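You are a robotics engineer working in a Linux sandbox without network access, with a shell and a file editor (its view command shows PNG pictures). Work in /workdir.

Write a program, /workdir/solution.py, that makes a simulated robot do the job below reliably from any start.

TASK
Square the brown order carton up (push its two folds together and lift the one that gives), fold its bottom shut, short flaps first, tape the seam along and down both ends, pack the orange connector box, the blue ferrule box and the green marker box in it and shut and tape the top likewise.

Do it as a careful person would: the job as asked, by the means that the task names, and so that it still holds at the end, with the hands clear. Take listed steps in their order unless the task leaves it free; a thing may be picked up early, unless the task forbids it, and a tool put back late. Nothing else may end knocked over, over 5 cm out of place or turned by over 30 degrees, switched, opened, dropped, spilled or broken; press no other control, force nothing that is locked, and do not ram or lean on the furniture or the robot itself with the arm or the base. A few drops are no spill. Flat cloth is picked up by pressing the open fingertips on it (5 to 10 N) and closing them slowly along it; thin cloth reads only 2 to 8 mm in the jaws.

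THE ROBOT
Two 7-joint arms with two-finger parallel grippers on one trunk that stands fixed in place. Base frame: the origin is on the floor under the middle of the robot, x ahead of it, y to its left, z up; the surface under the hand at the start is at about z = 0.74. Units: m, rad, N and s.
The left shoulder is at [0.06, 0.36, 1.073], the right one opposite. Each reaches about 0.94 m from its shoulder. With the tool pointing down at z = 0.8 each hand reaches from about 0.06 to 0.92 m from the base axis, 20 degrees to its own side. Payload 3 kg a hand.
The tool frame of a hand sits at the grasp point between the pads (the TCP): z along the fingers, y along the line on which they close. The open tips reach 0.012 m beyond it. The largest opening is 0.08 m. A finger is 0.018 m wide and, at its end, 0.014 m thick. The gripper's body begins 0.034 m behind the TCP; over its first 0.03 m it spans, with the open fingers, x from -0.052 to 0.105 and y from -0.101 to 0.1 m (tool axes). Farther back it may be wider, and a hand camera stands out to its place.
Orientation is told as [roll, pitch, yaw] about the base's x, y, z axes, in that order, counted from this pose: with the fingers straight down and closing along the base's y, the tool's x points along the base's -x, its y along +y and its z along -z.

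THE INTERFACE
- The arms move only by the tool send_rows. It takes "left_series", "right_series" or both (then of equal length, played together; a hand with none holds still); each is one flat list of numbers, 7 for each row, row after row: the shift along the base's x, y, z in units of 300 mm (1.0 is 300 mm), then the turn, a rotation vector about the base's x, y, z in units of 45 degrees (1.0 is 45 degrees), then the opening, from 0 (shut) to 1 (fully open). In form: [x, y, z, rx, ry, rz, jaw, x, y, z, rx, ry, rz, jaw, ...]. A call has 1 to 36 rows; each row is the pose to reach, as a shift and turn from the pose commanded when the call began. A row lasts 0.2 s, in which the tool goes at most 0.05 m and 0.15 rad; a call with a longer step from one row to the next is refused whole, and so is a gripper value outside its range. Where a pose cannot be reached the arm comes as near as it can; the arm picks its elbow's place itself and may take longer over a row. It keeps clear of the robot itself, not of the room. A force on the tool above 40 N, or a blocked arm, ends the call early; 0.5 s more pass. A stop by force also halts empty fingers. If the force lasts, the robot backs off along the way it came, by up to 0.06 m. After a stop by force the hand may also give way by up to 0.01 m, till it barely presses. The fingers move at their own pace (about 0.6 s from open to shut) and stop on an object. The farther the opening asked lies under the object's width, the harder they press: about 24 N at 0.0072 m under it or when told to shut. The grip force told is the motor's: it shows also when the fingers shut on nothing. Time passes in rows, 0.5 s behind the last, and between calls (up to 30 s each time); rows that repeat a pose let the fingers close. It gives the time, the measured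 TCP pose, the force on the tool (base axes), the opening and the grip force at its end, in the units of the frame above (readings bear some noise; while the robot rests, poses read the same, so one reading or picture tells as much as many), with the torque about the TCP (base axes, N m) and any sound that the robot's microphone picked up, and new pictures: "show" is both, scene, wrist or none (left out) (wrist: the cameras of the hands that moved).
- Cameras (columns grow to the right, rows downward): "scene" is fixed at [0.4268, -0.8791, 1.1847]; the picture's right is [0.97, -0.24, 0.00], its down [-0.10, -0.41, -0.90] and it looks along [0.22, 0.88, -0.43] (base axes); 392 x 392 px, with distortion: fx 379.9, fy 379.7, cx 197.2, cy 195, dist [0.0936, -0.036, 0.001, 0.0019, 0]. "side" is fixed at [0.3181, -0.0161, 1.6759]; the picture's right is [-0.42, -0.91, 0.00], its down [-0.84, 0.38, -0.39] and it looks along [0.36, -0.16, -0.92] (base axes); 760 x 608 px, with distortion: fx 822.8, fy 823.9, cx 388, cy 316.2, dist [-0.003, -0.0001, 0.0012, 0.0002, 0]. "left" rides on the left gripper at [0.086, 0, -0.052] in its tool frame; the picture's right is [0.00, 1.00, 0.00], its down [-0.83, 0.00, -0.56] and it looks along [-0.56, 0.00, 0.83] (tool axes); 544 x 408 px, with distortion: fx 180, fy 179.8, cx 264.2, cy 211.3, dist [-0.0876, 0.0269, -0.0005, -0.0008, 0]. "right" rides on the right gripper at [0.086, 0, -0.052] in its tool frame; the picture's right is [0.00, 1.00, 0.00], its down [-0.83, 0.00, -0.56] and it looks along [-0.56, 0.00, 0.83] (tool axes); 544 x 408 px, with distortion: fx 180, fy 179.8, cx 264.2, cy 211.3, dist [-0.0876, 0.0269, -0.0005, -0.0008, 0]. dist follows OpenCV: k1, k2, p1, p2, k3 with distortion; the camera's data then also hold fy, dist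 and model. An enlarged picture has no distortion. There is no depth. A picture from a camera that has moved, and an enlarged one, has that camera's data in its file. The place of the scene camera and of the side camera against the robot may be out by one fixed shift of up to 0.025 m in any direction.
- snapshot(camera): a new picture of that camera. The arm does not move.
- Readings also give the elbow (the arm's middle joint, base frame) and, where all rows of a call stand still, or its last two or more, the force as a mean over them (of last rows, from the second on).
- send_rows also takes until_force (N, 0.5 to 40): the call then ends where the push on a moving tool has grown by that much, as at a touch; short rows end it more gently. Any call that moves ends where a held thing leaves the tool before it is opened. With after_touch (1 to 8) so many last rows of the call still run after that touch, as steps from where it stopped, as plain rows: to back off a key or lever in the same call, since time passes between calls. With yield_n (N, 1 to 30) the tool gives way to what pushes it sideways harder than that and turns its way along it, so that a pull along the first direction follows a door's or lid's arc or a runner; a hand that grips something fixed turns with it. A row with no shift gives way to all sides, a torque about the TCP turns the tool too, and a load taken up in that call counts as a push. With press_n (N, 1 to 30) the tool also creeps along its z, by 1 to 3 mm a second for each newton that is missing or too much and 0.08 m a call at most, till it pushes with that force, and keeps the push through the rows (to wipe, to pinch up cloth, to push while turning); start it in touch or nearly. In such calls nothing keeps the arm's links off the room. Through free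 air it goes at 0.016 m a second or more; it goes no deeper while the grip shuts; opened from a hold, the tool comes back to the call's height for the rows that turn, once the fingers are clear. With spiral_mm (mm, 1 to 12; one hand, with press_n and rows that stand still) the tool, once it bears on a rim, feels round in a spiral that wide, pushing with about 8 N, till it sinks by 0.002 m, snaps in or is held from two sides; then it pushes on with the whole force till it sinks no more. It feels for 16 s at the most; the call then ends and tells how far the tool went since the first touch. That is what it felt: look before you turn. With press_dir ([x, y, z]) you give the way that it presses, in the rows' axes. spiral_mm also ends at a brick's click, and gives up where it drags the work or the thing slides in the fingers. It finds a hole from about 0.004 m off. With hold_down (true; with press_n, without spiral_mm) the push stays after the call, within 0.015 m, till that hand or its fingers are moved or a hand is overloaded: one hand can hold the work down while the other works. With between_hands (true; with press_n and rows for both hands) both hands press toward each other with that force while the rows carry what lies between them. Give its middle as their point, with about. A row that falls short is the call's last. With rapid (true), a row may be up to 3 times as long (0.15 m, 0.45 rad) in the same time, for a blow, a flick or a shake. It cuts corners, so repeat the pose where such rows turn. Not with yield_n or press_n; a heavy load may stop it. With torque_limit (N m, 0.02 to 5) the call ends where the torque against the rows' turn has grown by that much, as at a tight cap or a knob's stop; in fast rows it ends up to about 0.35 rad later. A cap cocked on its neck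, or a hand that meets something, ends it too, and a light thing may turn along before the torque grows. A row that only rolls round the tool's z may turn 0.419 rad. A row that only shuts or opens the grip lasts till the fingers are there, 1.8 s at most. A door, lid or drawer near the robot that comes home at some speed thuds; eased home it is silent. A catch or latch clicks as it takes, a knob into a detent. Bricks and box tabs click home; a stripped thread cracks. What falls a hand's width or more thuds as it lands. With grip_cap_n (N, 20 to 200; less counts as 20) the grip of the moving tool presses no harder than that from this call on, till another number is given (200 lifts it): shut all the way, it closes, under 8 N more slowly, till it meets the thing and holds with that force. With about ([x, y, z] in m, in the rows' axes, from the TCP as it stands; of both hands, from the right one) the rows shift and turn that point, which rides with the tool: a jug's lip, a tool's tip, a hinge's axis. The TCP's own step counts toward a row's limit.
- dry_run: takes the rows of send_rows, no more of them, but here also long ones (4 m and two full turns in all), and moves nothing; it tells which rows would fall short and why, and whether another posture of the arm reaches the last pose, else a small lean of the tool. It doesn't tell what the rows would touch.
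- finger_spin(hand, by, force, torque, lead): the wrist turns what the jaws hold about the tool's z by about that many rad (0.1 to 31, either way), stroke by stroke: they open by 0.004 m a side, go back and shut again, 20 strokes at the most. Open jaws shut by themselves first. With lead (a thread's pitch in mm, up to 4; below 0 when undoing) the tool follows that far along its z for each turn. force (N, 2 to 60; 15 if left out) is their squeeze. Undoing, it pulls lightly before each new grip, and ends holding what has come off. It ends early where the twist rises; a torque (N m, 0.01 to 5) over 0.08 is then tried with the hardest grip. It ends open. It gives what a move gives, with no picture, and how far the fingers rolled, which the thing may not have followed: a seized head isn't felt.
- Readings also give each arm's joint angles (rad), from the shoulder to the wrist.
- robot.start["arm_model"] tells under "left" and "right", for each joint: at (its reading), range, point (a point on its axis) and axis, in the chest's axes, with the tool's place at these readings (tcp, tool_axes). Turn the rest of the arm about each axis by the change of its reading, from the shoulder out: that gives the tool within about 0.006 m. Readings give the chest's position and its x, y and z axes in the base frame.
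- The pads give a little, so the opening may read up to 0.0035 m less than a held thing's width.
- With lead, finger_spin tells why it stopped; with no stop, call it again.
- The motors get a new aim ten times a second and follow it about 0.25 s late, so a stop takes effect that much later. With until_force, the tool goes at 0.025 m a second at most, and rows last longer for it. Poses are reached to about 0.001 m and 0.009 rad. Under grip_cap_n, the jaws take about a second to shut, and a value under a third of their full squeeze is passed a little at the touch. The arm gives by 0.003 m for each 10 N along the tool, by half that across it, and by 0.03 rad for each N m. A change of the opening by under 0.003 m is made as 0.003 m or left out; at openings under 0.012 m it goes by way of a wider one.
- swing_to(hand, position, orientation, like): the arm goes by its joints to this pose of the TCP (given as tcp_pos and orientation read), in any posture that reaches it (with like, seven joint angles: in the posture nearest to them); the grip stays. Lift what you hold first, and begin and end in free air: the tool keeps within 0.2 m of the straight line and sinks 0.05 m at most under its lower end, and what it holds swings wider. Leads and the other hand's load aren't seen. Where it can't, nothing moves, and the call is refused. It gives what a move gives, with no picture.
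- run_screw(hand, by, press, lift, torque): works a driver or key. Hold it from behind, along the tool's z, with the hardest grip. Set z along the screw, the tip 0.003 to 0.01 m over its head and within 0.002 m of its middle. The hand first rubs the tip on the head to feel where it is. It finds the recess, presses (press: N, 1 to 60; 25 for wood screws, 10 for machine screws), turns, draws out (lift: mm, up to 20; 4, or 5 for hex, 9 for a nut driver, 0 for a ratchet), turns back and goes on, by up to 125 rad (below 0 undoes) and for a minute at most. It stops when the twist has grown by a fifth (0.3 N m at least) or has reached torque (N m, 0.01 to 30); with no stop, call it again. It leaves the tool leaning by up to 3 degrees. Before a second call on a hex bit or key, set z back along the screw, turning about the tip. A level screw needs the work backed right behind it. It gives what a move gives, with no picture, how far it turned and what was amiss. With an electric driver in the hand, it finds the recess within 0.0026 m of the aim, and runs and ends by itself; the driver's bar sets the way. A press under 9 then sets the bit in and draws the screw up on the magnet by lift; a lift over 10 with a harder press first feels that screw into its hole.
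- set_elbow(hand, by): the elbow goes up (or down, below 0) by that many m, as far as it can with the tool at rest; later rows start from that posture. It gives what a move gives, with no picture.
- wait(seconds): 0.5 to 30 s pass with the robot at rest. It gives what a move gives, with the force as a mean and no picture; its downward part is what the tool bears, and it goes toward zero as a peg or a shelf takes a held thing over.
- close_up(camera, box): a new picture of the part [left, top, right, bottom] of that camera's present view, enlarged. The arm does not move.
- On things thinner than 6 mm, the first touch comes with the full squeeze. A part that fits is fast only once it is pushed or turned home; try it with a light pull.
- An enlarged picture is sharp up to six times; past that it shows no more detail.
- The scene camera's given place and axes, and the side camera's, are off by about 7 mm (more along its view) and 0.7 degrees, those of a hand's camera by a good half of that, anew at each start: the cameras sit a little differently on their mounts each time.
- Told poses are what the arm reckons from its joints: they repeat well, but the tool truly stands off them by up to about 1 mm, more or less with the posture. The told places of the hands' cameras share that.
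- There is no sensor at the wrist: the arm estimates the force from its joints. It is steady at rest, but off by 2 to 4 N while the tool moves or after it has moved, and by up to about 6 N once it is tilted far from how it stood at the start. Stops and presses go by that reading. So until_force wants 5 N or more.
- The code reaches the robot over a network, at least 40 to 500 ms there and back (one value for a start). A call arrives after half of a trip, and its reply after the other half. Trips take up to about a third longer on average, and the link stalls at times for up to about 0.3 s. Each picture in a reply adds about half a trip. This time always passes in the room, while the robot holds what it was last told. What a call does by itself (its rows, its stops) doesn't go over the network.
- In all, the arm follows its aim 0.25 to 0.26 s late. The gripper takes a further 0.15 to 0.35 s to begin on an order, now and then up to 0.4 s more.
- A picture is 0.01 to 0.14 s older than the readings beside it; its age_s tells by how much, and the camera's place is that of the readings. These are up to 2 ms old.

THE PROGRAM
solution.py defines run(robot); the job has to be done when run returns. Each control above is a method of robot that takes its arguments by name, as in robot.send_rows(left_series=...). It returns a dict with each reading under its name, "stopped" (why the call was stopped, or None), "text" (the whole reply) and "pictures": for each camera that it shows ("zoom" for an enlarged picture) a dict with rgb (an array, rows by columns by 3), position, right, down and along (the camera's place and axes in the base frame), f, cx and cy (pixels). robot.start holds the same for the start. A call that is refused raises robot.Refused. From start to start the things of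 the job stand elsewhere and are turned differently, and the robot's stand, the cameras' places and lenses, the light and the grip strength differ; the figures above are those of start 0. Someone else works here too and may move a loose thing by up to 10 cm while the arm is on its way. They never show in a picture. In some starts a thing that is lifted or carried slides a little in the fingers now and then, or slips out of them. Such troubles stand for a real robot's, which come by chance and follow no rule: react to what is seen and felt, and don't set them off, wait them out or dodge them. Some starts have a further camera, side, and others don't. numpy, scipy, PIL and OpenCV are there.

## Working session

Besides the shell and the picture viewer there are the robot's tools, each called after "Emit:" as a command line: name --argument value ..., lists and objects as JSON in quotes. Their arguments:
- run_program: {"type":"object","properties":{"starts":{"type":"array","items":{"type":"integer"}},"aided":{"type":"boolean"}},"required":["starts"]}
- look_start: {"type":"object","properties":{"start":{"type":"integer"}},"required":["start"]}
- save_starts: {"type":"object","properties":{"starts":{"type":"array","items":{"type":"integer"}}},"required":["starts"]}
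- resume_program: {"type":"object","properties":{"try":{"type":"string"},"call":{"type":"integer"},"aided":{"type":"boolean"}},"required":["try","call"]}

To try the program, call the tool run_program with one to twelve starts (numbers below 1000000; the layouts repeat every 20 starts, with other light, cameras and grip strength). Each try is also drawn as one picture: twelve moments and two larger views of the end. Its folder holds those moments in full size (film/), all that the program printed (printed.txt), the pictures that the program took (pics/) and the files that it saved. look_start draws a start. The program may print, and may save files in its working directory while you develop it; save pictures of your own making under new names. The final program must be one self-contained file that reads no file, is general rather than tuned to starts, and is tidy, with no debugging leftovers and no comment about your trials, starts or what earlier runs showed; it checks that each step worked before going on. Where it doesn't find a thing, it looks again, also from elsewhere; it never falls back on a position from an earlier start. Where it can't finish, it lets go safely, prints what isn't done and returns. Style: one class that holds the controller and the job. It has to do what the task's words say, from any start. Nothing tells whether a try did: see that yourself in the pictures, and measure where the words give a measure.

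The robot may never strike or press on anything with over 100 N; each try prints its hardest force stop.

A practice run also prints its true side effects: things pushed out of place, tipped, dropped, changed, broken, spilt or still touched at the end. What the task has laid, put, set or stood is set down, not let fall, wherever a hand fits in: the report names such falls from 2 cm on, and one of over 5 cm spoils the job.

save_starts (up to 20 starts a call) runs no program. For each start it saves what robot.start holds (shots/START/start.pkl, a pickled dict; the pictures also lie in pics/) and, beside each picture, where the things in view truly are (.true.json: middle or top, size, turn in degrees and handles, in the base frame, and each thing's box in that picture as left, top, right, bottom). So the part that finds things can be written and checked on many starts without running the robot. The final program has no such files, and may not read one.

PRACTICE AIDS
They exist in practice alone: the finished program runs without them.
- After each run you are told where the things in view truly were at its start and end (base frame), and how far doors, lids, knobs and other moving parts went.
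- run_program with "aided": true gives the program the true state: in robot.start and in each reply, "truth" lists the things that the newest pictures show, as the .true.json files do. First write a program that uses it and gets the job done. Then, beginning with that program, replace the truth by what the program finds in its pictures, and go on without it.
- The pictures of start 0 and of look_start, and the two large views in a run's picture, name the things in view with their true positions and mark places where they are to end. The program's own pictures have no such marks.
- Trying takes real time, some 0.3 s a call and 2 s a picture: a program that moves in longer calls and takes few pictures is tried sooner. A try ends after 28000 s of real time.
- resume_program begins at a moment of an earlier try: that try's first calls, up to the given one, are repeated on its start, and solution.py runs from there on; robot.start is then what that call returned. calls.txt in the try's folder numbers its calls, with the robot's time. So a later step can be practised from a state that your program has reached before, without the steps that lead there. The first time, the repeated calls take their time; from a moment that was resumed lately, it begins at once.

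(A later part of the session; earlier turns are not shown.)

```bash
        self.move([stop(-0.125, 0.06, 0), stop(-0.122, 0.015, 8), stop(-0.122, 0.0037, 8, CREEP),
                   stop(-0.105, 0.0037, 8, 0.003)],
                  [fold(0.285, 0.06, 0), fold(0.282, 0.015, 8), fold(0.282, 0.008, 8), fold(0.263, 0.008, 8)])
        self.move([to()] * 5 + [stop(-0.108, 0.009, 20), stop(-0.11, 0.014, 35), to()],
                  [lift(8, 0.007, 0, 8), lift(15, 0.005, 0.001, 8), lift(25, 0.002, 0.002, 8), lift(35, 0, 0.003, 8),
                   lift(45, -0.002, 0.004, 8), lift(60, -0.003, 0.005, 0), lift(75, -0.004, 0.006, -8),
                   lift(88, -0.005, 0.006, -17)])
        self.move([stop(-0.2, 0.04, 35), stop(-0.28, 0.16, 20)])
        self.move(right=[*(lift(angle, -0.005, 0.005, -17, 0.012) for angle in (100, 115, 126)),
                         *(lift(angle, -0.012, 0.001, -17, EASY) for angle in (115, 100, 85)),
                         lift(70, -0.012, 0.001, -10, EASY), lift(60, -0.03, -0.04, 0, BRISK)])
        self.centre, self.heading = floor + right * 0.03, self.heading
        self.find_carton('lying')

    # ---------------------------------------------------------------- handling the carton

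    def axes(self, height=0.0):
        """The carton's middle at a height, its long axis (away from the robot) and its short one (to the left)."""
        return self.centre + Z * height, along(self.heading), along(self.heading + 90)

    @staticmethod
    def clamp(axis, inward, middle, half, roll, lean, pace=FAST):
        """A hand lying nearly level against a wall, rolled about the axis between the hands."""
        return tip_at(middle - inward * half, leaning(inward, lean, 1, turn(axis, roll) @ -Z), 1, pace)

    def stand_up(self):
        """Squeezes the lying sleeve square and stands it on its top flaps."""
        right = along(self.heading)
        middle, goal = self.centre + Z * 0.09, FLAT_PLACE + (0.03, 0.06, 0.1315)
        shift, clamp = goal - middle, partial(self.clamp, right)
        self.move_both(clamp, right, (middle + Z * 0.1, 0.19, 50, 50), (middle + Z * 0.01, 0.16, 45, 77),
                       (middle, 0.14, 45, 77, EASY), (middle, 0.11, 45, 77, CREEP))
        self.carry(middle, [to(Z * 0.04, pace=EASY), to(Z * 0.08, turn(right, -30), pace=0.02),
                            to(shift / 2 + Z * 0.06, turn(right, -60), pace=0.02),
                            to(shift + Z * 0.02, turn(right, -90), pace=0.02), to(shift + Z * 0.004, pace=SLOW)], 15)
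        self.move_both(clamp, right, (goal, 0.109, -45, 77, 0.003), (goal, 0.122, -45, 77, CREEP),
                       (goal, 0.17, -45, 77), (goal + Z * 0.12, 0.2, -45, 50))
        self.centre, self.heading, self.height = goal * (1, 1, 0) + Z * TABLE, self.heading + 180, FLAP + DEPTH + 0.0055
        self.find_carton('bottom open')

    def shift(self, quarter=False):
        """Lifts the standing carton to the work place, on request with a quarter turn to the right."""
        swing = wrap(WORK_HEADING - self.heading + 90 * quarter, 90) - 90 * quarter
        side = wrap(self.heading - 90, 90) + 90    # heading of the wall that faces the left hand
        half = HALF_LONG if abs(wrap(side - self.heading, 180)) < 45 else HALF_SHORT
        middle, goal = (place + Z * (self.height - 0.03) for place in (self.centre, WORK_PLACE))

        def wall(inward, middle, gap, pace=FAST):
            return tip_at(middle - inward * (half + gap), leaning(inward, 32), pace=pace)

        self.move_both(wall, -along(side), (middle + Z * 0.13, 0.06), (middle, 0.025), (middle, 0.012, EASY),
                       (middle, -0.001, CREEP))
        self.carry(middle, [to(Z * 0.014, pace=SLOW), to(goal - middle + Z * 0.014, turn(Z, swing), pace=EASY),
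                            to(goal - middle + Z * 0.003, pace=CREEP)], 12)
        self.move_both(wall, -along(side + swing), (goal, -0.002, 0.003), (goal, 0.012, CREEP), (goal, 0.04),
                       (goal + Z * 0.13, 0.07))
        self.centre, self.heading = WORK_PLACE, self.heading + swing

    def turn_over(self):
        """Rolls the carton onto its far end and on onto its taped bottom."""
        middle, ahead, left = self.axes(0.125)
        right, clamp = -left, partial(self.clamp, -left)

        def roll(middle, goal):
            shift = goal - middle
            self.carry(middle, [to(Z * 0.03, pace=EASY), to(Z * 0.055, turn(right, -30), pace=0.02),
                                to(shift / 2 + Z * 0.058, turn(right, -60), pace=0.02),
                                to(shift + Z * 0.02, turn(right, -90), pace=0.02),
                                to(shift + Z * 0.004, pace=SLOW)], 12)

        self.move_both(clamp, right, (middle + Z * 0.08, 0.16, 50, 50), (middle, 0.13, 45, 77),
                       (middle, 0.1, 45, 77, EASY), (middle, 0.081, 45, 77, CREEP))
        on_end = self.centre + Z * 0.1145
        roll(middle, on_end)
        middle, goal = on_end - ahead * 0.012 + Z * 0.015, WORK_PLACE + Z * 0.071 + ahead * 0.015
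        self.move_both(clamp, right, (on_end, 0.08, -45, 77, 0.003), (on_end, 0.1, -45, 77, CREEP),
                       (on_end + Z * 0.02, 0.11, -45, 77), (middle + Z * 0.02, 0.11, 22, 77),
                       (middle + Z * 0.02, 0.11, 90, 77), (middle, 0.1, 90, 77, EASY), (middle, 0.081, 90, 77, CREEP))
        roll(middle, goal)
        self.move_both(clamp, right, (goal, 0.08, 0, 77, 0.003), (goal, 0.1, 0, 77, CREEP), (goal, 0.13, 0, 77),
                       (goal + Z * 0.18, 0.19, -30, 50))
        self.centre, self.height = WORK_PLACE, DEPTH + 0.008
        self.find_carton('top open')

    # ---------------------------------------------------------------- the flaps

    def long_flap(self, inward, angle, radius, pace=SLOW):
        """A waypoint with both fingertips on the outside of a long flap."""
        hinge, rotation = self.centre + Z * (self.height - 0.0045) - inward * HALF_SHORT, leaning(inward, 40)
        return to(on_flap(hinge, inward, angle, radius, 0.0135) - rotation[:, 2] * 0.003, rotation, 1, pace)

    def press_long_flaps(self, *approach):
        """Creases both long flaps down; they spring back half way."""
        self.move_both(self.long_flap, -self.axes()[2], *approach, (75, 0.055), (90, 0.055), (90, 0.055),
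                       (60, 0.056, 0.02), (30, 0.06, 0.02), (0, 0.13, FAST))

    def fold_bottom(self):
        """Folds the short flaps in, so far that they stay down, and then the long flaps over them."""
        def short_flap(inward, angle, radius, lean=12, pace=SLOW):
            fingers = leaning(inward, lean)[:, 2]
            behind = np.cross(Z, inward) * np.sign(inward[1])
            tip = on_flap(self.centre + Z * (self.height - 0.0085) - inward * HALF_LONG, inward, angle, radius, 0.01)
            return to(tip + leaning(inward, lean)[:, 0] * 0.047 - fingers * 0.004, frame(fingers, behind), 1, pace)

        self.move_both(short_flap, -self.axes()[1], (-30, 0.11, 12, FAST), (-15, 0.06, 12, BRISK), (0, 0.06),
                       (30, 0.058), (60, 0.05), (90, 0.045), (110, 0.042), (130, 0.04, 6), (150, 0.037, 3),
                       (160, 0.035, 0), (168, 0.035, 0), (140, 0.035, 3, EASY), (100, 0.04, 8, EASY),
                       (70, 0.04, 12, EASY), (30, 0.05, 12, BRISK), (0, 0.12, 12, FAST))
        self.find_carton('bottom shorts in')
        self.shift(quarter=True)
        self.find_carton('bottom shorts in')
        self.press_long_flaps((-40, 0.12, FAST), (-20, 0.06, BRISK), (0, 0.06), (20, 0.06), (40, 0.058), (60, 0.056))

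    def spread_top(self):
        """Bends the top flaps outward, so that a hand gets down to the carton's floor."""
        def inside(half, camera, inward, angle, radius, gap=0.0125, pace=SLOW):
            hinge = self.centre + Z * (self.height - 0.006) - inward * half
            return to(on_flap(hinge, inward, angle, radius, -gap), leaning(inward, 15, camera(inward)), 1, pace)

        way = [(0, 0.13, 0.028, FAST), (0, 0.066, 0.028, BRISK), (0, 0.066), (-20, 0.065), (-45, 0.06), (-70, 0.058),
               (-92, 0.058), (-60, 0.06, 0.0125, 0.02), (-30, 0.08, 0.0125, BRISK), (0, 0.15, 0.0125, FAST)]
        _, ahead, left = self.axes()
        self.move_both(partial(inside, HALF_SHORT, lambda inward: -1), -left, *way)
        self.move_both(partial(inside, HALF_LONG, lambda inward: -1), -ahead, *way)
        self.find_carton('top spread')

    def fold_top(self):
        """Folds the short flaps in and holds them there while the first long flap comes over them."""
        def short_flap(inward, angle, radius, pace=SLOW):
            hinge = self.centre + Z * (self.height - 0.008) - inward * HALF_LONG
            rotation = leaning(inward, 25, -np.sign(inward[0]))
            return to(on_flap(hinge, inward, angle, radius, 0.0135) - rotation[:, 2] * 0.003, rotation, 1, pace)

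        self.find_carton('top spread')
        top, ahead, left = self.axes(self.height)
        self.move_both(short_flap, -ahead, (-35, 0.15, FAST), (-52, 0.11, FAST), (-55, 0.075, EASY), (-40, 0.066),
                       (-20, 0.062), (0, 0.06), (30, 0.058), (60, 0.052), (90, 0.047), (118, 0.045),
                       (90, 0.047, EASY), (50, 0.055, EASY), (10, 0.08, BRISK), (-10, 0.15, FAST))
        self.find_carton('top shorts in')
        top, ahead, left = self.axes(self.height)
        hold = top + left * 0.04
        reach = [(-50, 0.15, FAST), (-75, 0.11, FAST)]
        rise = [(-72, 0.062, EASY), (-45, 0.06), (-20, 0.06), (0, 0.06), (20, 0.06), (40, 0.058), (60, 0.056), (72, 0.055)]
        self.move([to(hold + Z * 0.14, frame(-Z, left), 1), to(hold + Z * 0.07), to(hold + Z * 0.006, pace=SLOW)],
                  [self.long_flap(left, *setting) for setting in reach])
        self.move(right=[self.long_flap(left, *setting) for setting in rise])
        self.move([to(hold + left * 0.015 + Z * 0.1, pace=BRISK), *(self.long_flap(-left, *setting) for setting in reach + rise)])
        self.press_long_flaps()

    # ---------------------------------------------------------------- packing

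    def pack(self):
        """Sets the boxes side by side on the carton's floor; the hand leans to clear the end walls."""
        self.spread_top()
        self.move(right=[to(np.array([0.42, -0.3, 1.08]), upright())])
        for name, lean, place, height in (('green marker box', 30, 0.06, 0.049), ('blue ferrule box', -25, -0.05, 0.053),
                                          ('orange connector box', 0, 0.003, 0.054)):
            floor, ahead, left = self.axes()
            goal, hold = floor + ahead * place + left * 0.005 + Z * height, turn(left, -lean) @ leaning(left, 17, 1)
            for _ in range(3):
                self.move([to(self.boxes[name][0] + Z * 0.26, upright(-90), 1)])
                grip = self.pick_box(name, 17, 0.002)
                try:
                    self.move([to(grip + Z * 0.05), to(grip * (1, 1, 0) + Z * (TABLE + 0.21)),
                               to(goal + Z * 0.16, hold), to(goal + Z * 0.03), to(goal + Z * 0.01, pace=SLOW),
                               to(goal, pace=CREEP), to(jaw=BOXES[name][1] / OPENING + 0.11)])
                    break
                except InterruptedError:
                    self.recover_box(name)
            self.move([to(goal - hold[:, 2] * 0.02, pace=EASY), to(goal + Z * 0.2)])

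    # ---------------------------------------------------------------- taping

    def take_gun(self):
        """Takes the gun by its handle with the right hand, after a last look from above it."""
        for _ in range(4):
            centre, heading = self.gun
            self.move(right=[to(centre + turn(Z, heading) @ GUN_GRIP + Z * 0.17, upright(heading), 1)])
            centre, heading = self.gun = self.find_gun()
            grip = centre + turn(Z, heading) @ GUN_GRIP
            if np.linalg.norm((self.aim['right'][0] - grip)[:2]) > 0.03:
                continue
            self.move(right=[to(grip + Z * 0.05, upright(heading), 0.6), to(grip, pace=0.02), to(jaw=0)])
            if abs(self.width('right') - HANDLE_WIDTH) < 0.004:
                self.gun_home = self.gun_home or self.gun
                self.gun_in_hand = GUN_GRIP.copy(), GUN_HOLD
                return
            self.move(right=[to(jaw=0.6), to(grip + Z * 0.1)])
        raise RuntimeError('could not take the tape gun')

    def gun_at(self, roller, rotation, pace=FAST):
        """A waypoint that brings the gun's roller to a point, with the gun's axes as given."""
        grip, hold = self.gun_in_hand
        return to(roller + rotation @ (grip - ROLLER), rotation @ hold, pace=pace)

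    def on_seam(self, place, height, pitch, pace=FAST, aside=0.0):
        """The roller by the seam: `place` counts toward the robot, and at pitch 90 the nose is down."""
        top, ahead, left = self.axes(self.height)
        nose = turn(left, -pitch) @ -ahead
        return self.gun_at(top - ahead * place - left * aside + Z * height, frame(-left, nose), pace)

    def put_gun_back(self):
        centre, heading = self.gun = self.gun_home
        rotation = turn(Z, heading)
        roller = centre + rotation @ ROLLER
        return [self.gun_at(roller + (-0.06, 0, 0.1), rotation), self.gun_at(roller + Z * 0.03, rotation),
                self.gun_at(roller + Z * 0.002, rotation, 0.012), to(jaw=0.6), self.gun_at(roller + Z * 0.12, rotation)]

    def hold_flaps(self):
        """The left hand presses both long flaps down at the far end, a finger on each."""
        top, ahead, _ = self.axes(self.height)
        self.move([to(top + ahead * 0.092 + Z * height, leaning(-ahead, 25), jaw, pace) for height, jaw, pace in (
            (0.12, 1, FAST), (0.058, 1, FAST), (0.032, 0.85, SLOW), (0.017, 0.7, SLOW), (0.008, 0.6, CREEP))])

    def lay_strip(self):
        """Tapes from beyond the seam's middle to its near end and down that end wall, and cuts the tape."""
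        edge, seam = HALF_LONG + BOARD / 2, self.on_seam
        lifted = self.aim['right'][0] + Z * 0.05
        self.move(right=[to(lifted, pace=BRISK), to(np.array([0.38, min(lifted[1] + 0.1, -0.25), TABLE + 0.15])),
                         seam(0.05, 0.045, 115, aside=0.15), seam(0.02, 0.04, 112), seam(-0.025, 0.022, 112, BRISK),
                         seam(-0.025, 0.014, 112, SLOW)])
        self.move(right=[to(), to(), to(), seam(0.005, 0.014, 97, SLOW), seam(edge - 0.012, 0.014, 97, SLOW)],
                  press_n=11, press_dir=[0, 0, -1])
        if 'rip' not in self.heard:
            print('no tape was drawn on the seam')

        def corner(angle, bite):
            radius = ROLLER_RADIUS - bite
            return seam(edge + radius * np.sin(np.radians(angle)), radius * np.cos(np.radians(angle)),
                        97 + 69 * angle / 90, CREEP)

        self.move(right=[corner(0, 0.002), corner(30, 0.001), corner(60, 0.002), corner(90, 0.004)])
        for bite in (0.006, 0.009, 0.013):
            wall = edge + ROLLER_RADIUS - bite
            self.move(right=[seam(wall, -0.006, 166, CREEP), seam(wall, -0.056, 166, CREEP)])
            if 'rip' in self.heard:
                break
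            self.move(right=[seam(wall + 0.01, -0.05, 166), seam(wall + 0.01, -0.006, 166, EASY)])
        self.move(right=[seam(wall + 0.003, -0.056, 145), seam(wall + 0.003, -0.056, 137), seam(wall + 0.003, -0.056, 129), to()])
        if 'snap' not in self.heard:
            print('the tape was not cut')
        self.move(right=[seam(0.15, -0.05, 130, EASY), seam(0.16, 0, 140, aside=0.18), *self.put_gun_back()])

    def tape_half(self, shape):
        self.find_carton(shape)
        if np.linalg.norm(self.centre - WORK_PLACE) > 0.02 or abs(self.heading - WORK_HEADING) > 7:
            self.shift()
            self.find_carton(shape)
        self.move(right=[to(np.array([0.42, -0.28, 1.05]))])
        self.hold_flaps()
        for _ in range(4):
            self.take_gun()
            try:
                self.lay_strip()
                break
            except InterruptedError:
                self.recover_gun()
        self.move([to(self.aim['left'][0] + Z * 0.12, pace=BRISK)], [to(np.array([0.42, -0.28, 1.05]), upright(), 1)])

    def recover_gun(self):
        self.move(right=[to(self.aim['right'][0] + (0, -0.08, 0.08), jaw=1), to(np.array([0.42, -0.28, 1.1]), upright())])
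        self.gun = self.find_gun()

    def tape(self, side):
        """One strip toward each end, with a half turn of the carton between them; they overlap in the middle."""
        self.tape_half(side + ' folded')
        self.find_carton(side + ' shut')
        self.shift(quarter=True)
        self.find_carton(side + ' shut')
        self.shift(quarter=True)
        self.tape_half(side + ' shut')
        self.find_carton(side + ' shut')

    # ---------------------------------------------------------------- the whole job

    def run(self):
        self.survey()
        self.clear_work_place()
        self.square_up()
        self.stand_up()
        self.fold_bottom()
        self.tape('bottom')
        self.turn_over()
        self.pack()
        self.fold_top()
        self.tape('top')
E
cat > look0.py <<'E'

    # ---------------------------------------------------------------- looking

    def picture(self, hand):
        return self.robot.snapshot(camera=hand)['pictures'][hand]

    def overlook(self, centre, height, spread=0.17):
        """Brings the hands to either side above a place and returns their pictures of it."""
        self.move(*([to(centre + (-0.05, side * spread, height), leaning(X, 10), 1)] for side in (1, -1)))
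        return [self.picture(hand) for hand in HANDS]

    def survey(self):
        pictures = self.overlook(np.array([0.47, -0.07, TABLE]), 0.36, 0.27)
        self.move([to(np.array([0.5, 0.2, 1.02]), upright(-90))], [to(np.array([0.5, -0.36, 1.06]), upright(90))])
        self.fit_all(pictures + [self.picture(hand) for hand in HANDS])

    def find_box(self, name):
        return self.fit_box(name, [self.picture('left')])

    def find_gun(self):
        return self.fit_gun([self.picture('right')])

    def find_flat_carton(self):
        self.move(*([to(self.centre + (0, side * 0.17, 0.2), leaning(-side * Y, 0), 1)] for side in (1, -1)))
        self.fit_flat([self.picture(hand) for hand in HANDS])

    def find_carton(self, shape):
        top = 0.16 if shape == 'lying' else self.height + (0 if 'shut' in shape else 0.06)
        self.fit_carton(shape, self.overlook(self.centre, top + 0.17))
E
cat > truth.py <<'E'


import os, sys, pickle, time
np.set_printoptions(precision=4, suppress=True, linewidth=170)
MOCK = '/mock/' in os.getcwd()
def print(*a):
    import builtins
    with open('log.txt', 'a') as f: builtins.print(*a, file=f)
def where():
    f = sys._getframe(2); out = []
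    while f and len(out) < 2:
        n = f.f_code.co_name
        if n not in ('move', 'move_both', 'carry', 'send', 'run', '<listcomp>', '<genexpr>'): out.append(n)
        f = f.f_back
    return '<'.join(out)
class Dev(CartonPacker):
    def __init__(s, robot):
        s.truth = {}; s.k = 0; s.t0 = time.time(); os.makedirs('views', exist_ok=True)
        super().__init__(robot); s.note(robot.start)
    def note(s, r):
        for t in r.get('truth') or []: s.truth[t['name'].replace('brown order ', '')] = dict(t, n=s.robot.i)
        return r
    def send(s, series, **kw):
        aim = dict(s.aim); s.robot.label = where()
        try: super().send(series, **kw)
        finally:
            r = s.note(s.reading); o = '#%d t%.0f %s' % (s.robot.i, r['t'], where())
            for h in series:
                e = (s.pose(h)[0] - aim[h][0]) * 1000
                o += ' |%s p%s' % (h[0], np.round(s.pose(h)[0], 3))
                if np.abs(e).max() > 1.2 and 'between_hands' not in kw: o += ' e%s' % np.round(e, 1)
                if np.abs(r[h + '_contact_force']).max() > 4.5: o += ' F%s' % np.round(r[h + '_contact_force'], 0)
                if r[h + '_grasp_force'] > 5: o += ' w%.1f g%.0f M%s' % (r[h + '_grip_width'] * 1000, r[h + '_grasp_force'], np.round(r[h + '_moment'], 1))
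            print(o, *[l[:150] for l in r['text'].split('\n') if l.startswith('heard') or 'out of reach' in l], (r['stopped'] or '')[:110])
    def picture(s, hand):
        return s.note(s.robot.snapshot(camera=hand))['pictures'][hand]
    def fresh(s, names, since):
        for c in ('scene', 'side', 'left', 'right'):
            if MOCK or all(s.truth.get(k, {'n': -9})['n'] >= since for k in names): return
            if c in s.robot.start['pictures']: s.note(s.robot.snapshot(camera=c))
    def keep(s, kind, pics, guess):
        s.k += 1; pickle.dump((kind, pics, guess, s.truth, s.reading), open('views/%02d_%s.pkl' % (s.k, kind.replace(' ', '_')), 'wb'))
    def thing(s, name, z):
        t = s.truth[name]; return np.array([*t['centre'][:2], z]), t['yaw']
    def flat(s):
        c, yaw = s.thing('carton', TABLE); s.centre, s.heading = c + along(yaw) * .08, yaw
    def fit_all(s, pics):
        s.truth.setdefault('blue tape gun', dict(centre=[.55, -.52, .77], yaw=15, tilt=0))
        s.truth.setdefault('carton', dict(centre=[.48, -.1, .74], yaw=-10, tilt=0))
        s.keep('all', pics, None); s.flat(); s.boxes = {n: s.thing(n, TABLE) for n in BOXES}; s.gun = s.thing('blue tape gun', TABLE + GUN_HALF_WIDTH)
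    def fit_box(s, name, pics):
        if MOCK: return s.boxes[name]
        s.fresh([name], s.robot.i); s.keep(name, pics, s.boxes[name]); print('   ', name, s.truth[name]['centre'], s.truth[name]['yaw'], s.truth[name]['tilt']); return s.thing(name, TABLE)
    def fit_gun(s, pics):
        if MOCK: return s.gun
        n = 'blue tape gun'; s.fresh([n], s.robot.i); s.keep('gun', pics, s.gun); print('    gun', s.truth[n]['centre'], s.truth[n]['yaw'], s.truth[n]['tilt'])
        if s.truth[n]['tilt'] > 20 or s.truth[n]['centre'][2] > .78: s.robot.snapshot(camera='scene'); raise RuntimeError('gun lies badly')
        return s.thing(n, TABLE + GUN_HALF_WIDTH)
    def fit_flat(s, pics):
        if MOCK: return
        s.fresh(['carton'], s.robot.i - 1); s.keep('flat', pics, (s.centre, s.heading)); s.flat(); print('    flat', s.centre, s.heading)
    def fit_carton(s, shape, pics):
        if MOCK:
            if shape != 'lying': s.heading = wrap(s.heading - 45, 180) + 45
            return
        W = ['carton %s wall' % k for k in ('left', 'right', 'back')]
        s.fresh(W, s.robot.i - 1); s.keep(shape, pics, (s.centre, s.heading, s.height))
        l, r = (np.array(s.truth[k]['centre']) for k in W[:2]); g = s.centre, s.heading
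        s.centre = (l + r) / 2 * (1, 1, 0) + Z * TABLE; h = np.degrees(np.arctan2(*(r - l)[1::-1]))
        s.heading = h if shape == 'lying' else wrap(h - 45, 180) + 45
        print('   ', shape, s.centre[:2], '%.1f' % s.heading, 'd', np.round((s.centre - g[0])[:2] * 1000), '%.1f' % wrap(s.heading - g[1], 180), 'z %.3f %.3f' % (l[2], r[2]),
              ' '.join('%s=%.0f' % (''.join(w[0] if w != 'back' else 'k' for w in n.split()[1:]), t['now']) for n, t in sorted(s.truth.items()) if 'now' in t and 'kw' != n))
        if 'shut' in shape: s.robot.snapshot(camera='scene')
    def take_gun(s):
        super().take_gun(); s.keep('held', [s.picture('right')], s.gun)
def run(robot):
    Dev(robot).run()
E
cat > /workdir/dev/mock.py <<'E'
"""Kinematics-only stand-in: catches crashes, joint limits and near misses before a real try."""
import warnings; warnings.simplefilter("ignore")
import sys,os,json,glob,runpy,shutil,copy
sys.path.insert(0,'/workdir/dev')
from kin import *
TABLE=.74
LEAF={17:(.723,-.205,-90),9:(.777,-.247,-83),3:(.786,-.177,-101),16:(.8,-.28,-90),13:(.823,-.071,-95),10:(.857,-.126,-85)}
def leafd(P,L):
    Q=(P-A(L[0],L[1],TABLE))@rz(L[2]+90); x=np.abs(Q[:,0]); h=Q[:,2]
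    t=np.clip(((x-.096)*-.096+h*.265)/(.096**2+.265**2),0,1); d=np.hypot(x-(.096-.096*t),h-.265*t)
    ins=(x<.096-.362*h); d=np.where(ins,-d,d); b=np.abs(Q[:,1])-.21
    return np.where((d>0)&(b>0),np.hypot(d,b),np.maximum(d,b))
def spheres(h,q,gun):
    p,R,P,AX=ARM[h].fk(q); T=lambda *a:p+R@A(*a); g=lambda *a:p+R@R0@(A(*a)-A(-.042,-.017,0))
    S=[(P[3]+(P[4]-P[3])*t,.065,'fore') for t in(0,.3,.6)]+[(P[4],.06,'wr'),(P[4]+AX[5]*.07,.055,'wr+'),(P[4]-AX[5]*.07,.055,'wr-'),(T(0,0,-.26),.05,'l7'),(T(0,0,-.2),.05,'l7'),(T(0,0,-.14),.046,'fl')]
    S+=[(T(0,y,z),.024,'body') for y in(-.08,-.03,.03,.08) for z in(-.058,-.09)]+[(T(.1,0,-.062),.014,'cam'),(T(0,.047,0),.009,'tip'),(T(0,-.047,0),.009,'tip')]
    if gun: S+=[(g(.033,.01,0),.053,'roll'),(g(-.14,-.017,0),.02,'tail'),(g(-.1,-.017,0),.02,'tail'),(g(.14,-.05,0),.025,'nose'),(g(.14,0,0),.025,'nose')]
    return np.array([s[0] for s in S]),np.array([s[1] for s in S]),[s[2] for s in S]
class Refused(Exception): pass
class Mock:
    Refused=Refused
    def __init__(s,n):
        s.start=pickle.load(open('/workdir/shots/%d/start.pkl'%(n%20),'rb')); s.lay=n%20
        th={}
        for f in glob.glob('/workdir/shots/%d/pics/*.true.json'%(n%20)):
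            for t in json.load(open(f))['things']: th[t['name']]=t
        s.start['truth']=list(th.values()); s.load(s.start); s.pics=s.start['pictures']; s.n=0
    def load(s,r):
        s.r={k:copy.copy(v) for k,v in r.items() if k not in('pictures','truth')}
        s.q={h:np.array(r[h+'_joint angles']) for h in ARM}
        s.pose={h:(np.array(r[h+'_tcp_pos']),Rot.from_euler('xyz',r[h+'_orientation']).as_matrix()@R0) for h in ARM}
    def out(s,dt=0,pics={}):
        s.r['t']+=dt; s.r['text']='heard: rip snap'; s.r['stopped']=None; s.n+=1
        for h in ARM:
            p,R=s.pose[h]; s.r[h+'_tcp_pos']=list(p); s.r[h+'_orientation']=list(Rot.from_matrix(R@R0.T).as_euler('xyz')); s.r[h+'_joint angles']=list(s.q[h])
        return dict(s.r,pictures=pics)
    def label(s):
        f=sys._getframe(2); out=[]
        while f and len(out)<2:
            n=f.f_code.co_name
            if n not in('move','move_both','carry','send','run','call','<module>'): out.append(n)
            f=f.f_back
        return '<'.join(out)
    def send_rows(s,**kw):
        ser={h:np.array(kw[h+'_series']).reshape(-1,7) for h in ARM if h+'_series' in kw}; n=len(next(iter(ser.values())))
        assert n<=36,'too many rows'; base=dict(s.pose); W={}; lab=s.label()
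        def bad(k,v,lim,*info):
            if v<lim and v<W.get(k,(9,))[0]: W[k]=(v,)+info
        for i in range(n):
            for h,rows in ser.items():
                r=rows[i]; dR=Rot.from_rotvec(r[3:6]*np.pi/4).as_matrix(); p=base[h][0]+r[:3]*.3; R=dR@base[h][1]
                if 'about' in kw: M=base['right'][0]+kw['about']; p=M+r[:3]*.3+dR@(base[h][0]-M)
                assert np.linalg.norm(p-s.pose[h][0])<.0501 and np.linalg.norm(rv(R@s.pose[h][1].T))<.1501 and 0<=r[6]<=1,'row too long'
                s.q[h],e=ARM[h].ik(p,R,s.q[h],ns=.1); s.pose[h]=(p,R); s.r[h+"_grip_width"]=r[6]*.08 if r[6] else(.049 if h=='left' else .022)
                bad(h+' margin',ARM[h].margin(s.q[h]) if e<1e-3 else -e,.12,i,s.q[h].round(2),p.round(3))
            S={h:spheres(h,s.q[h],h=='right' and s.r['right_grip_width']==.022 and 'flat' not in lab) for h in ARM}
            for h in ser:
                P,r,nm=S[h]
                for k,L in LEAF.items():
                    if k==s.lay or not any(w in lab for w in('survey','flat','box','gun','clear')) and 'strip' not in lab or ('strip' in lab and P[-1,1]>-.1):
                        d=leafd(P,L)-r; bad(h+' leaf',d.min(),.025,i,k,nm[d.argmin()])
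                d=np.where([k in('tip','roll','nose','tail') for k in nm],9,P[:,2]-r-TABLE); bad(h+' table',d.min(),.008,i,nm[d.argmin()])
                d=np.hypot(P[:,0]+.05,P[:,1])-.025-r; bad(h+' mast',d.min(),.03,i,nm[d.argmin()])
                bad(h+' posture',1.7-abs(s.q[h][2]),0,i,s.q[h].round(2))
            D=np.linalg.norm(S['left'][0][:,None]-S['right'][0][None],axis=2)-S['left'][1][:,None]-S['right'][1][None]; a,b=np.unravel_index(D.argmin(),D.shape)
            bad('spheres',D.min(),.03,i,S['left'][2][a],S['right'][2][b])
            g=gap(s.q['left'],s.q['right']); bad('arms',g[0],.03,i,*g[1:])
        for k,w in W.items(): sys.stdout.write('#%d %s: %s %.3f row %s\n'%(s.n+1,lab,k,w[0],' '.join(map(str,w[1:]))))
        return s.out(n*.2+.8)
    def swing_to(s,hand,position,orientation,like=None):
        R=Rot.from_euler('xyz',orientation).as_matrix()@R0; p=np.array(position)
        q,e=ARM[hand].ik(p,R,np.array(like) if like else s.q[hand],it=100,ns=.1); s.q[hand]=q; s.pose[hand]=(p,R)
        if e>1e-3: sys.stdout.write('MOCK swing fails\n')
        return s.out(3)
    def set_elbow(s,**kw): return s.out(2)
    def wait(s,seconds): return s.out(seconds)
    def pic(s,c):
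        p=dict(s.pics.get(c,s.pics['scene']))
        if c in ARM:
            t,R=s.pose[c]; p.update(position=t+R@CAM,right=R[:,1],down=R@A(-.83,0,-.56),along=R@CAMDIR)
        return p
    def snapshot(s,camera): return s.out(.3,{camera:s.pic(camera)})
    def close_up(s,camera,box): return s.out(.3,{'zoom':s.pic(camera)})
for n in map(int,sys.argv[1:]):
    d='/tmp/mock/0_start%d'%n; shutil.rmtree(d,ignore_errors=True); os.makedirs(d); os.chdir(d)
    m=Mock(n); runpy.run_path('/workdir/solution.py')['run'](m); t=open('log.txt').read() if os.path.exists('log.txt') else ''
    sys.stdout.write('mock %d: calls %d, t %.0f %s\n'%(n,m.n,m.r['t'],t[t.index('Traceback'):] if 'Traceback' in t else '')); shutil.rmtree('rep'); shutil.rmtree('views',ignore_errors=True)
E
cd /workdir; cat > mkt.sh <<'E'
#!/bin/bash
cd /workdir; ./mk.sh src/head.py src/ctrl.py src/look0.py src/job.py src/truth.py "$@"
E
chmod +x mkt.sh; ./mkt.sh; time python dev/mock.py 17
```

```text
#15 pick_box<park_box: left margin 0.014 row 8 [ 0.95 -0.34 -0.62  3.02 -0.47  0.44  0.11] [0.326 0.223 0.87 ]
#17 pick_box<park_box: left margin 0.015 row 0 [ 1.03 -0.16 -0.68  3.02 -0.4   0.27  0.06] [0.326 0.223 0.838]
#18 park_box<clear_work_place: left margin 0.016 row 1 [ 1.22 -0.03 -0.79  3.02 -0.14  0.14 -0.11] [0.326 0.223 0.815]
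#19 find_flat_carton<lay_flat_carton: right margin 0.103 row 9 [ 0.31 -0.52 -0.4   2.93 -0.3   0.72 -1.38] [ 0.38  -0.367  0.94 ]
#22 lay_flat_carton<square_up: right margin 0.027 row 2 [ 0.39 -0.15 -0.44  3.01 -0.24  0.28 -1.3 ] [ 0.367 -0.352  0.842]
#27 square_up: left table -0.002 row 23 cam
#33 stand_up: right margin -0.014 row 10 [ 1.95 -1.1  -1.84  2.88 -0.15 -0.55  0.9 ] [ 0.469 -0.135  0.931]
#33 stand_up: right posture -0.438 row 15 [ 1.87 -1.73 -2.14  2.56 -0.45  0.03  0.65]
#34 stand_up: right margin 0.020 row 0 [ 2.02 -1.71 -1.99  2.55  0.15 -0.09  0.21] [ 0.474 -0.054  0.839]
#34 stand_up: right posture -0.294 row 0 [ 2.02 -1.71 -1.99  2.55  0.15 -0.09  0.21]
#35 stand_up: right posture -0.306 row 5 [ 2.14 -1.09 -2.01  2.35  0.73  0.67  1.51]
#36 overlook<find_carton: right posture -0.149 row 0 [ 2.11 -0.56 -1.85  2.18  0.48  1.2   1.86]
#39 fold_bottom: right posture -0.320 row 25 [ 2.62 -0.54 -2.02  2.24 -0.71  0.79  1.09]
#39 fold_bottom: arms 0.027 row 29 body body
#43 shift<fold_bottom: left posture -0.049 row 18 [ 1.96 -0.31 -1.75  2.57  0.55  0.47 -1.87]
#43 shift<fold_bottom: right posture -0.082 row 18 [ 2.21 -1.19 -1.78  2.33 -1.21  0.62 -0.38]
#44 shift<fold_bottom: right posture -0.102 row 4 [ 2.27 -0.87 -1.8   2.46 -1.55  0.38  0.5 ]
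#44 shift<fold_bottom: left posture -0.494 row 10 [ 2.66 -0.85 -2.19  1.61 -0.29  1.42 -2.28]
#44 shift<fold_bottom: right margin 0.003 row 14 [ 2.86 -0.78 -1.78  2.31 -1.68  1.04  1.92] [0.378 0.094 0.904]
#45 shift<fold_bottom: right margin 0.005 row 0 [ 2.86 -0.8  -1.77  2.31 -1.69  1.05  1.92] [0.378 0.094 0.902]
#45 shift<fold_bottom: left posture -0.447 row 0 [ 2.69 -0.95 -2.15  1.52 -0.41  1.51 -2.32]
#45 shift<fold_bottom: right posture -0.075 row 0 [ 2.86 -0.8  -1.77  2.31 -1.69  1.05  1.92]
#45 shift<fold_bottom: left margin 0.003 row 8 [ 2.86 -1.23 -1.75  0.83 -0.78  2.07 -2.27] [0.692 0.161 1.031]
#46 overlook<find_carton: left posture -0.001 row 0 [ 2.72 -1.21 -1.7   1.03 -0.73  1.98 -2.08]
#50 press_long_flaps<fold_bottom: right posture -0.042 row 32 [ 2.56 -1.33 -1.74  2.04 -1.06  0.68 -0.57]
#50 press_long_flaps<fold_bottom: left posture -0.016 row 31 [ 1.81 -1.08 -1.72  2.58 -1.1   0.42 -0.43]
#60 take_gun<take_gun: right posture -0.213 row 6 [ 1.17 -1.2  -1.91  2.59 -1.66  1.08  0.59]
#62 lay_strip<tape_half: right posture -0.136 row 0 [ 1.13 -1.17 -1.84  2.62 -1.59  1.1   0.57]
#62 lay_strip<tape_half: spheres 0.008 row 23 body nose
#63 lay_strip<tape_half: spheres 0.006 row 5 wr- tip
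#63 lay_strip<tape_half: arms 0.012 row 5 wrist body
#65 lay_strip<tape_half: right posture -0.245 row 14 [ 2.45 -1.55 -1.95  2.93 -0.56 -0.48  0.46]
#65 lay_strip<tape_half: right margin 0.092 row 14 [ 2.45 -1.55 -1.95  2.93 -0.56 -0.48  0.46] [0.215 0.061 1.002]
#66 lay_strip<tape_half: right margin 0.084 row 11 [ 2.45 -1.64 -2.14  2.85 -0.76 -0.44  0.45] [0.217 0.062 0.946]
#66 lay_strip<tape_half: right posture -0.444 row 11 [ 2.45 -1.64 -2.14  2.85 -0.76 -0.44  0.45]
#67 lay_strip<tape_half: right margin 0.101 row 0 [ 2.43 -1.63 -2.07  2.86 -0.68 -0.41  0.57] [0.228 0.064 0.964]
#67 lay_strip<tape_half: right posture -0.367 row 0 [ 2.43 -1.63 -2.07  2.86 -0.68 -0.41  0.57]
#68 lay_strip<tape_half: right posture -0.285 row 5 [ 1.75 -1.63 -1.98  3.02 -1.51  0.02  1.79]
#68 lay_strip<tape_half: right margin -0.068 row 5 [ 1.75 -1.63 -1.98  3.02 -1.51  0.02  1.79] [ 0.265 -0.112  1.068]
#74 shift<tape: left posture -0.033 row 19 [ 1.67 -1.05 -1.73  2.63 -1.12  0.53 -0.52]
#74 shift<tape: right posture -0.067 row 19 [ 2.45 -1.31 -1.77  2.1  -1.12  0.78 -0.59]
#75 shift<tape: left posture -0.040 row 15 [ 2.48 -1.29 -1.74  1.62 -0.8   1.65 -2.05]
#75 shift<tape: right posture -0.159 row 6 [ 2.5  -0.85 -1.86  2.34 -1.62  0.43  0.76]
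#75 shift<tape: right margin 0.042 row 15 [ 2.82 -1.01 -1.72  2.26 -1.8   1.21  1.84] [0.407 0.1   0.904]
#76 shift<tape: right margin 0.042 row 0 [ 2.82 -1.03 -1.72  2.25 -1.81  1.22  1.84] [0.408 0.1   0.902]
#76 shift<tape: left posture -0.089 row 5 [ 2.58 -1.3  -1.79  1.43 -0.79  1.7  -2.13]
#76 shift<tape: right posture -0.016 row 0 [ 2.82 -1.03 -1.72  2.25 -1.81  1.22  1.84]
#81 shift<tape: left posture -0.014 row 19 [ 1.56 -1.03 -1.71  2.67 -1.05  0.53 -0.63]
#82 shift<tape: right posture -0.045 row 5 [ 2.31 -1.12 -1.74  2.4  -1.63  0.61  0.44]
#82 shift<tape: left posture -0.070 row 15 [ 2.55 -1.3  -1.77  1.48 -0.8   1.69 -2.11]
#82 shift<tape: right margin 0.050 row 15 [ 2.81 -0.99 -1.69  2.32 -1.78  1.22  1.9 ] [0.378 0.094 0.904]
#83 shift<tape: right margin 0.049 row 1 [ 2.81 -1.01 -1.69  2.32 -1.8   1.24  1.9 ] [0.379 0.094 0.901]
#83 shift<tape: left posture -0.119 row 5 [ 2.66 -1.31 -1.82  1.26 -0.8   1.76 -2.2 ]
#83 shift<tape: left margin 0.002 row 8 [ 2.86 -1.21 -1.78  0.83 -0.75  2.06 -2.28] [0.692 0.161 1.031]
#84 overlook<find_carton: left posture -0.031 row 0 [ 2.72 -1.19 -1.73  1.04 -0.7   1.96 -2.09]
#90 hold_flaps<tape_half: left posture -0.020 row 9 [ 2.43 -1.18 -1.72  1.72 -0.8   1.56 -2.03]
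#93 take_gun<take_gun: right posture -0.176 row 6 [ 1.1  -1.4  -1.88  2.6  -1.74  1.26  0.57]
#95 lay_strip<tape_half: right posture -0.106 row 0 [ 1.07 -1.37 -1.81  2.62 -1.67  1.28  0.56]
#95 lay_strip<tape_half: spheres 0.007 row 23 wr- roll
#96 lay_strip<tape_half: spheres 0.003 row 5 wr- tip
#96 lay_strip<tape_half: arms 0.012 row 5 wrist body
#98 lay_strip<tape_half: right posture -0.261 row 14 [ 2.47 -1.52 -1.96  2.92 -0.62 -0.5   0.53]
#98 lay_strip<tape_half: right margin 0.078 row 14 [ 2.47 -1.52 -1.96  2.92 -0.62 -0.5   0.53] [0.215 0.061 1.002]
#99 lay_strip<tape_half: right margin 0.082 row 0 [ 2.47 -1.52 -1.97  2.91 -0.64 -0.49  0.53] [0.216 0.062 0.999]
#99 lay_strip<tape_half: right posture -0.453 row 11 [ 2.47 -1.63 -2.15  2.84 -0.81 -0.45  0.5 ]
#100 lay_strip<tape_half: right margin 0.117 row 0 [ 2.44 -1.61 -2.08  2.85 -0.73 -0.42  0.62] [0.228 0.064 0.964]
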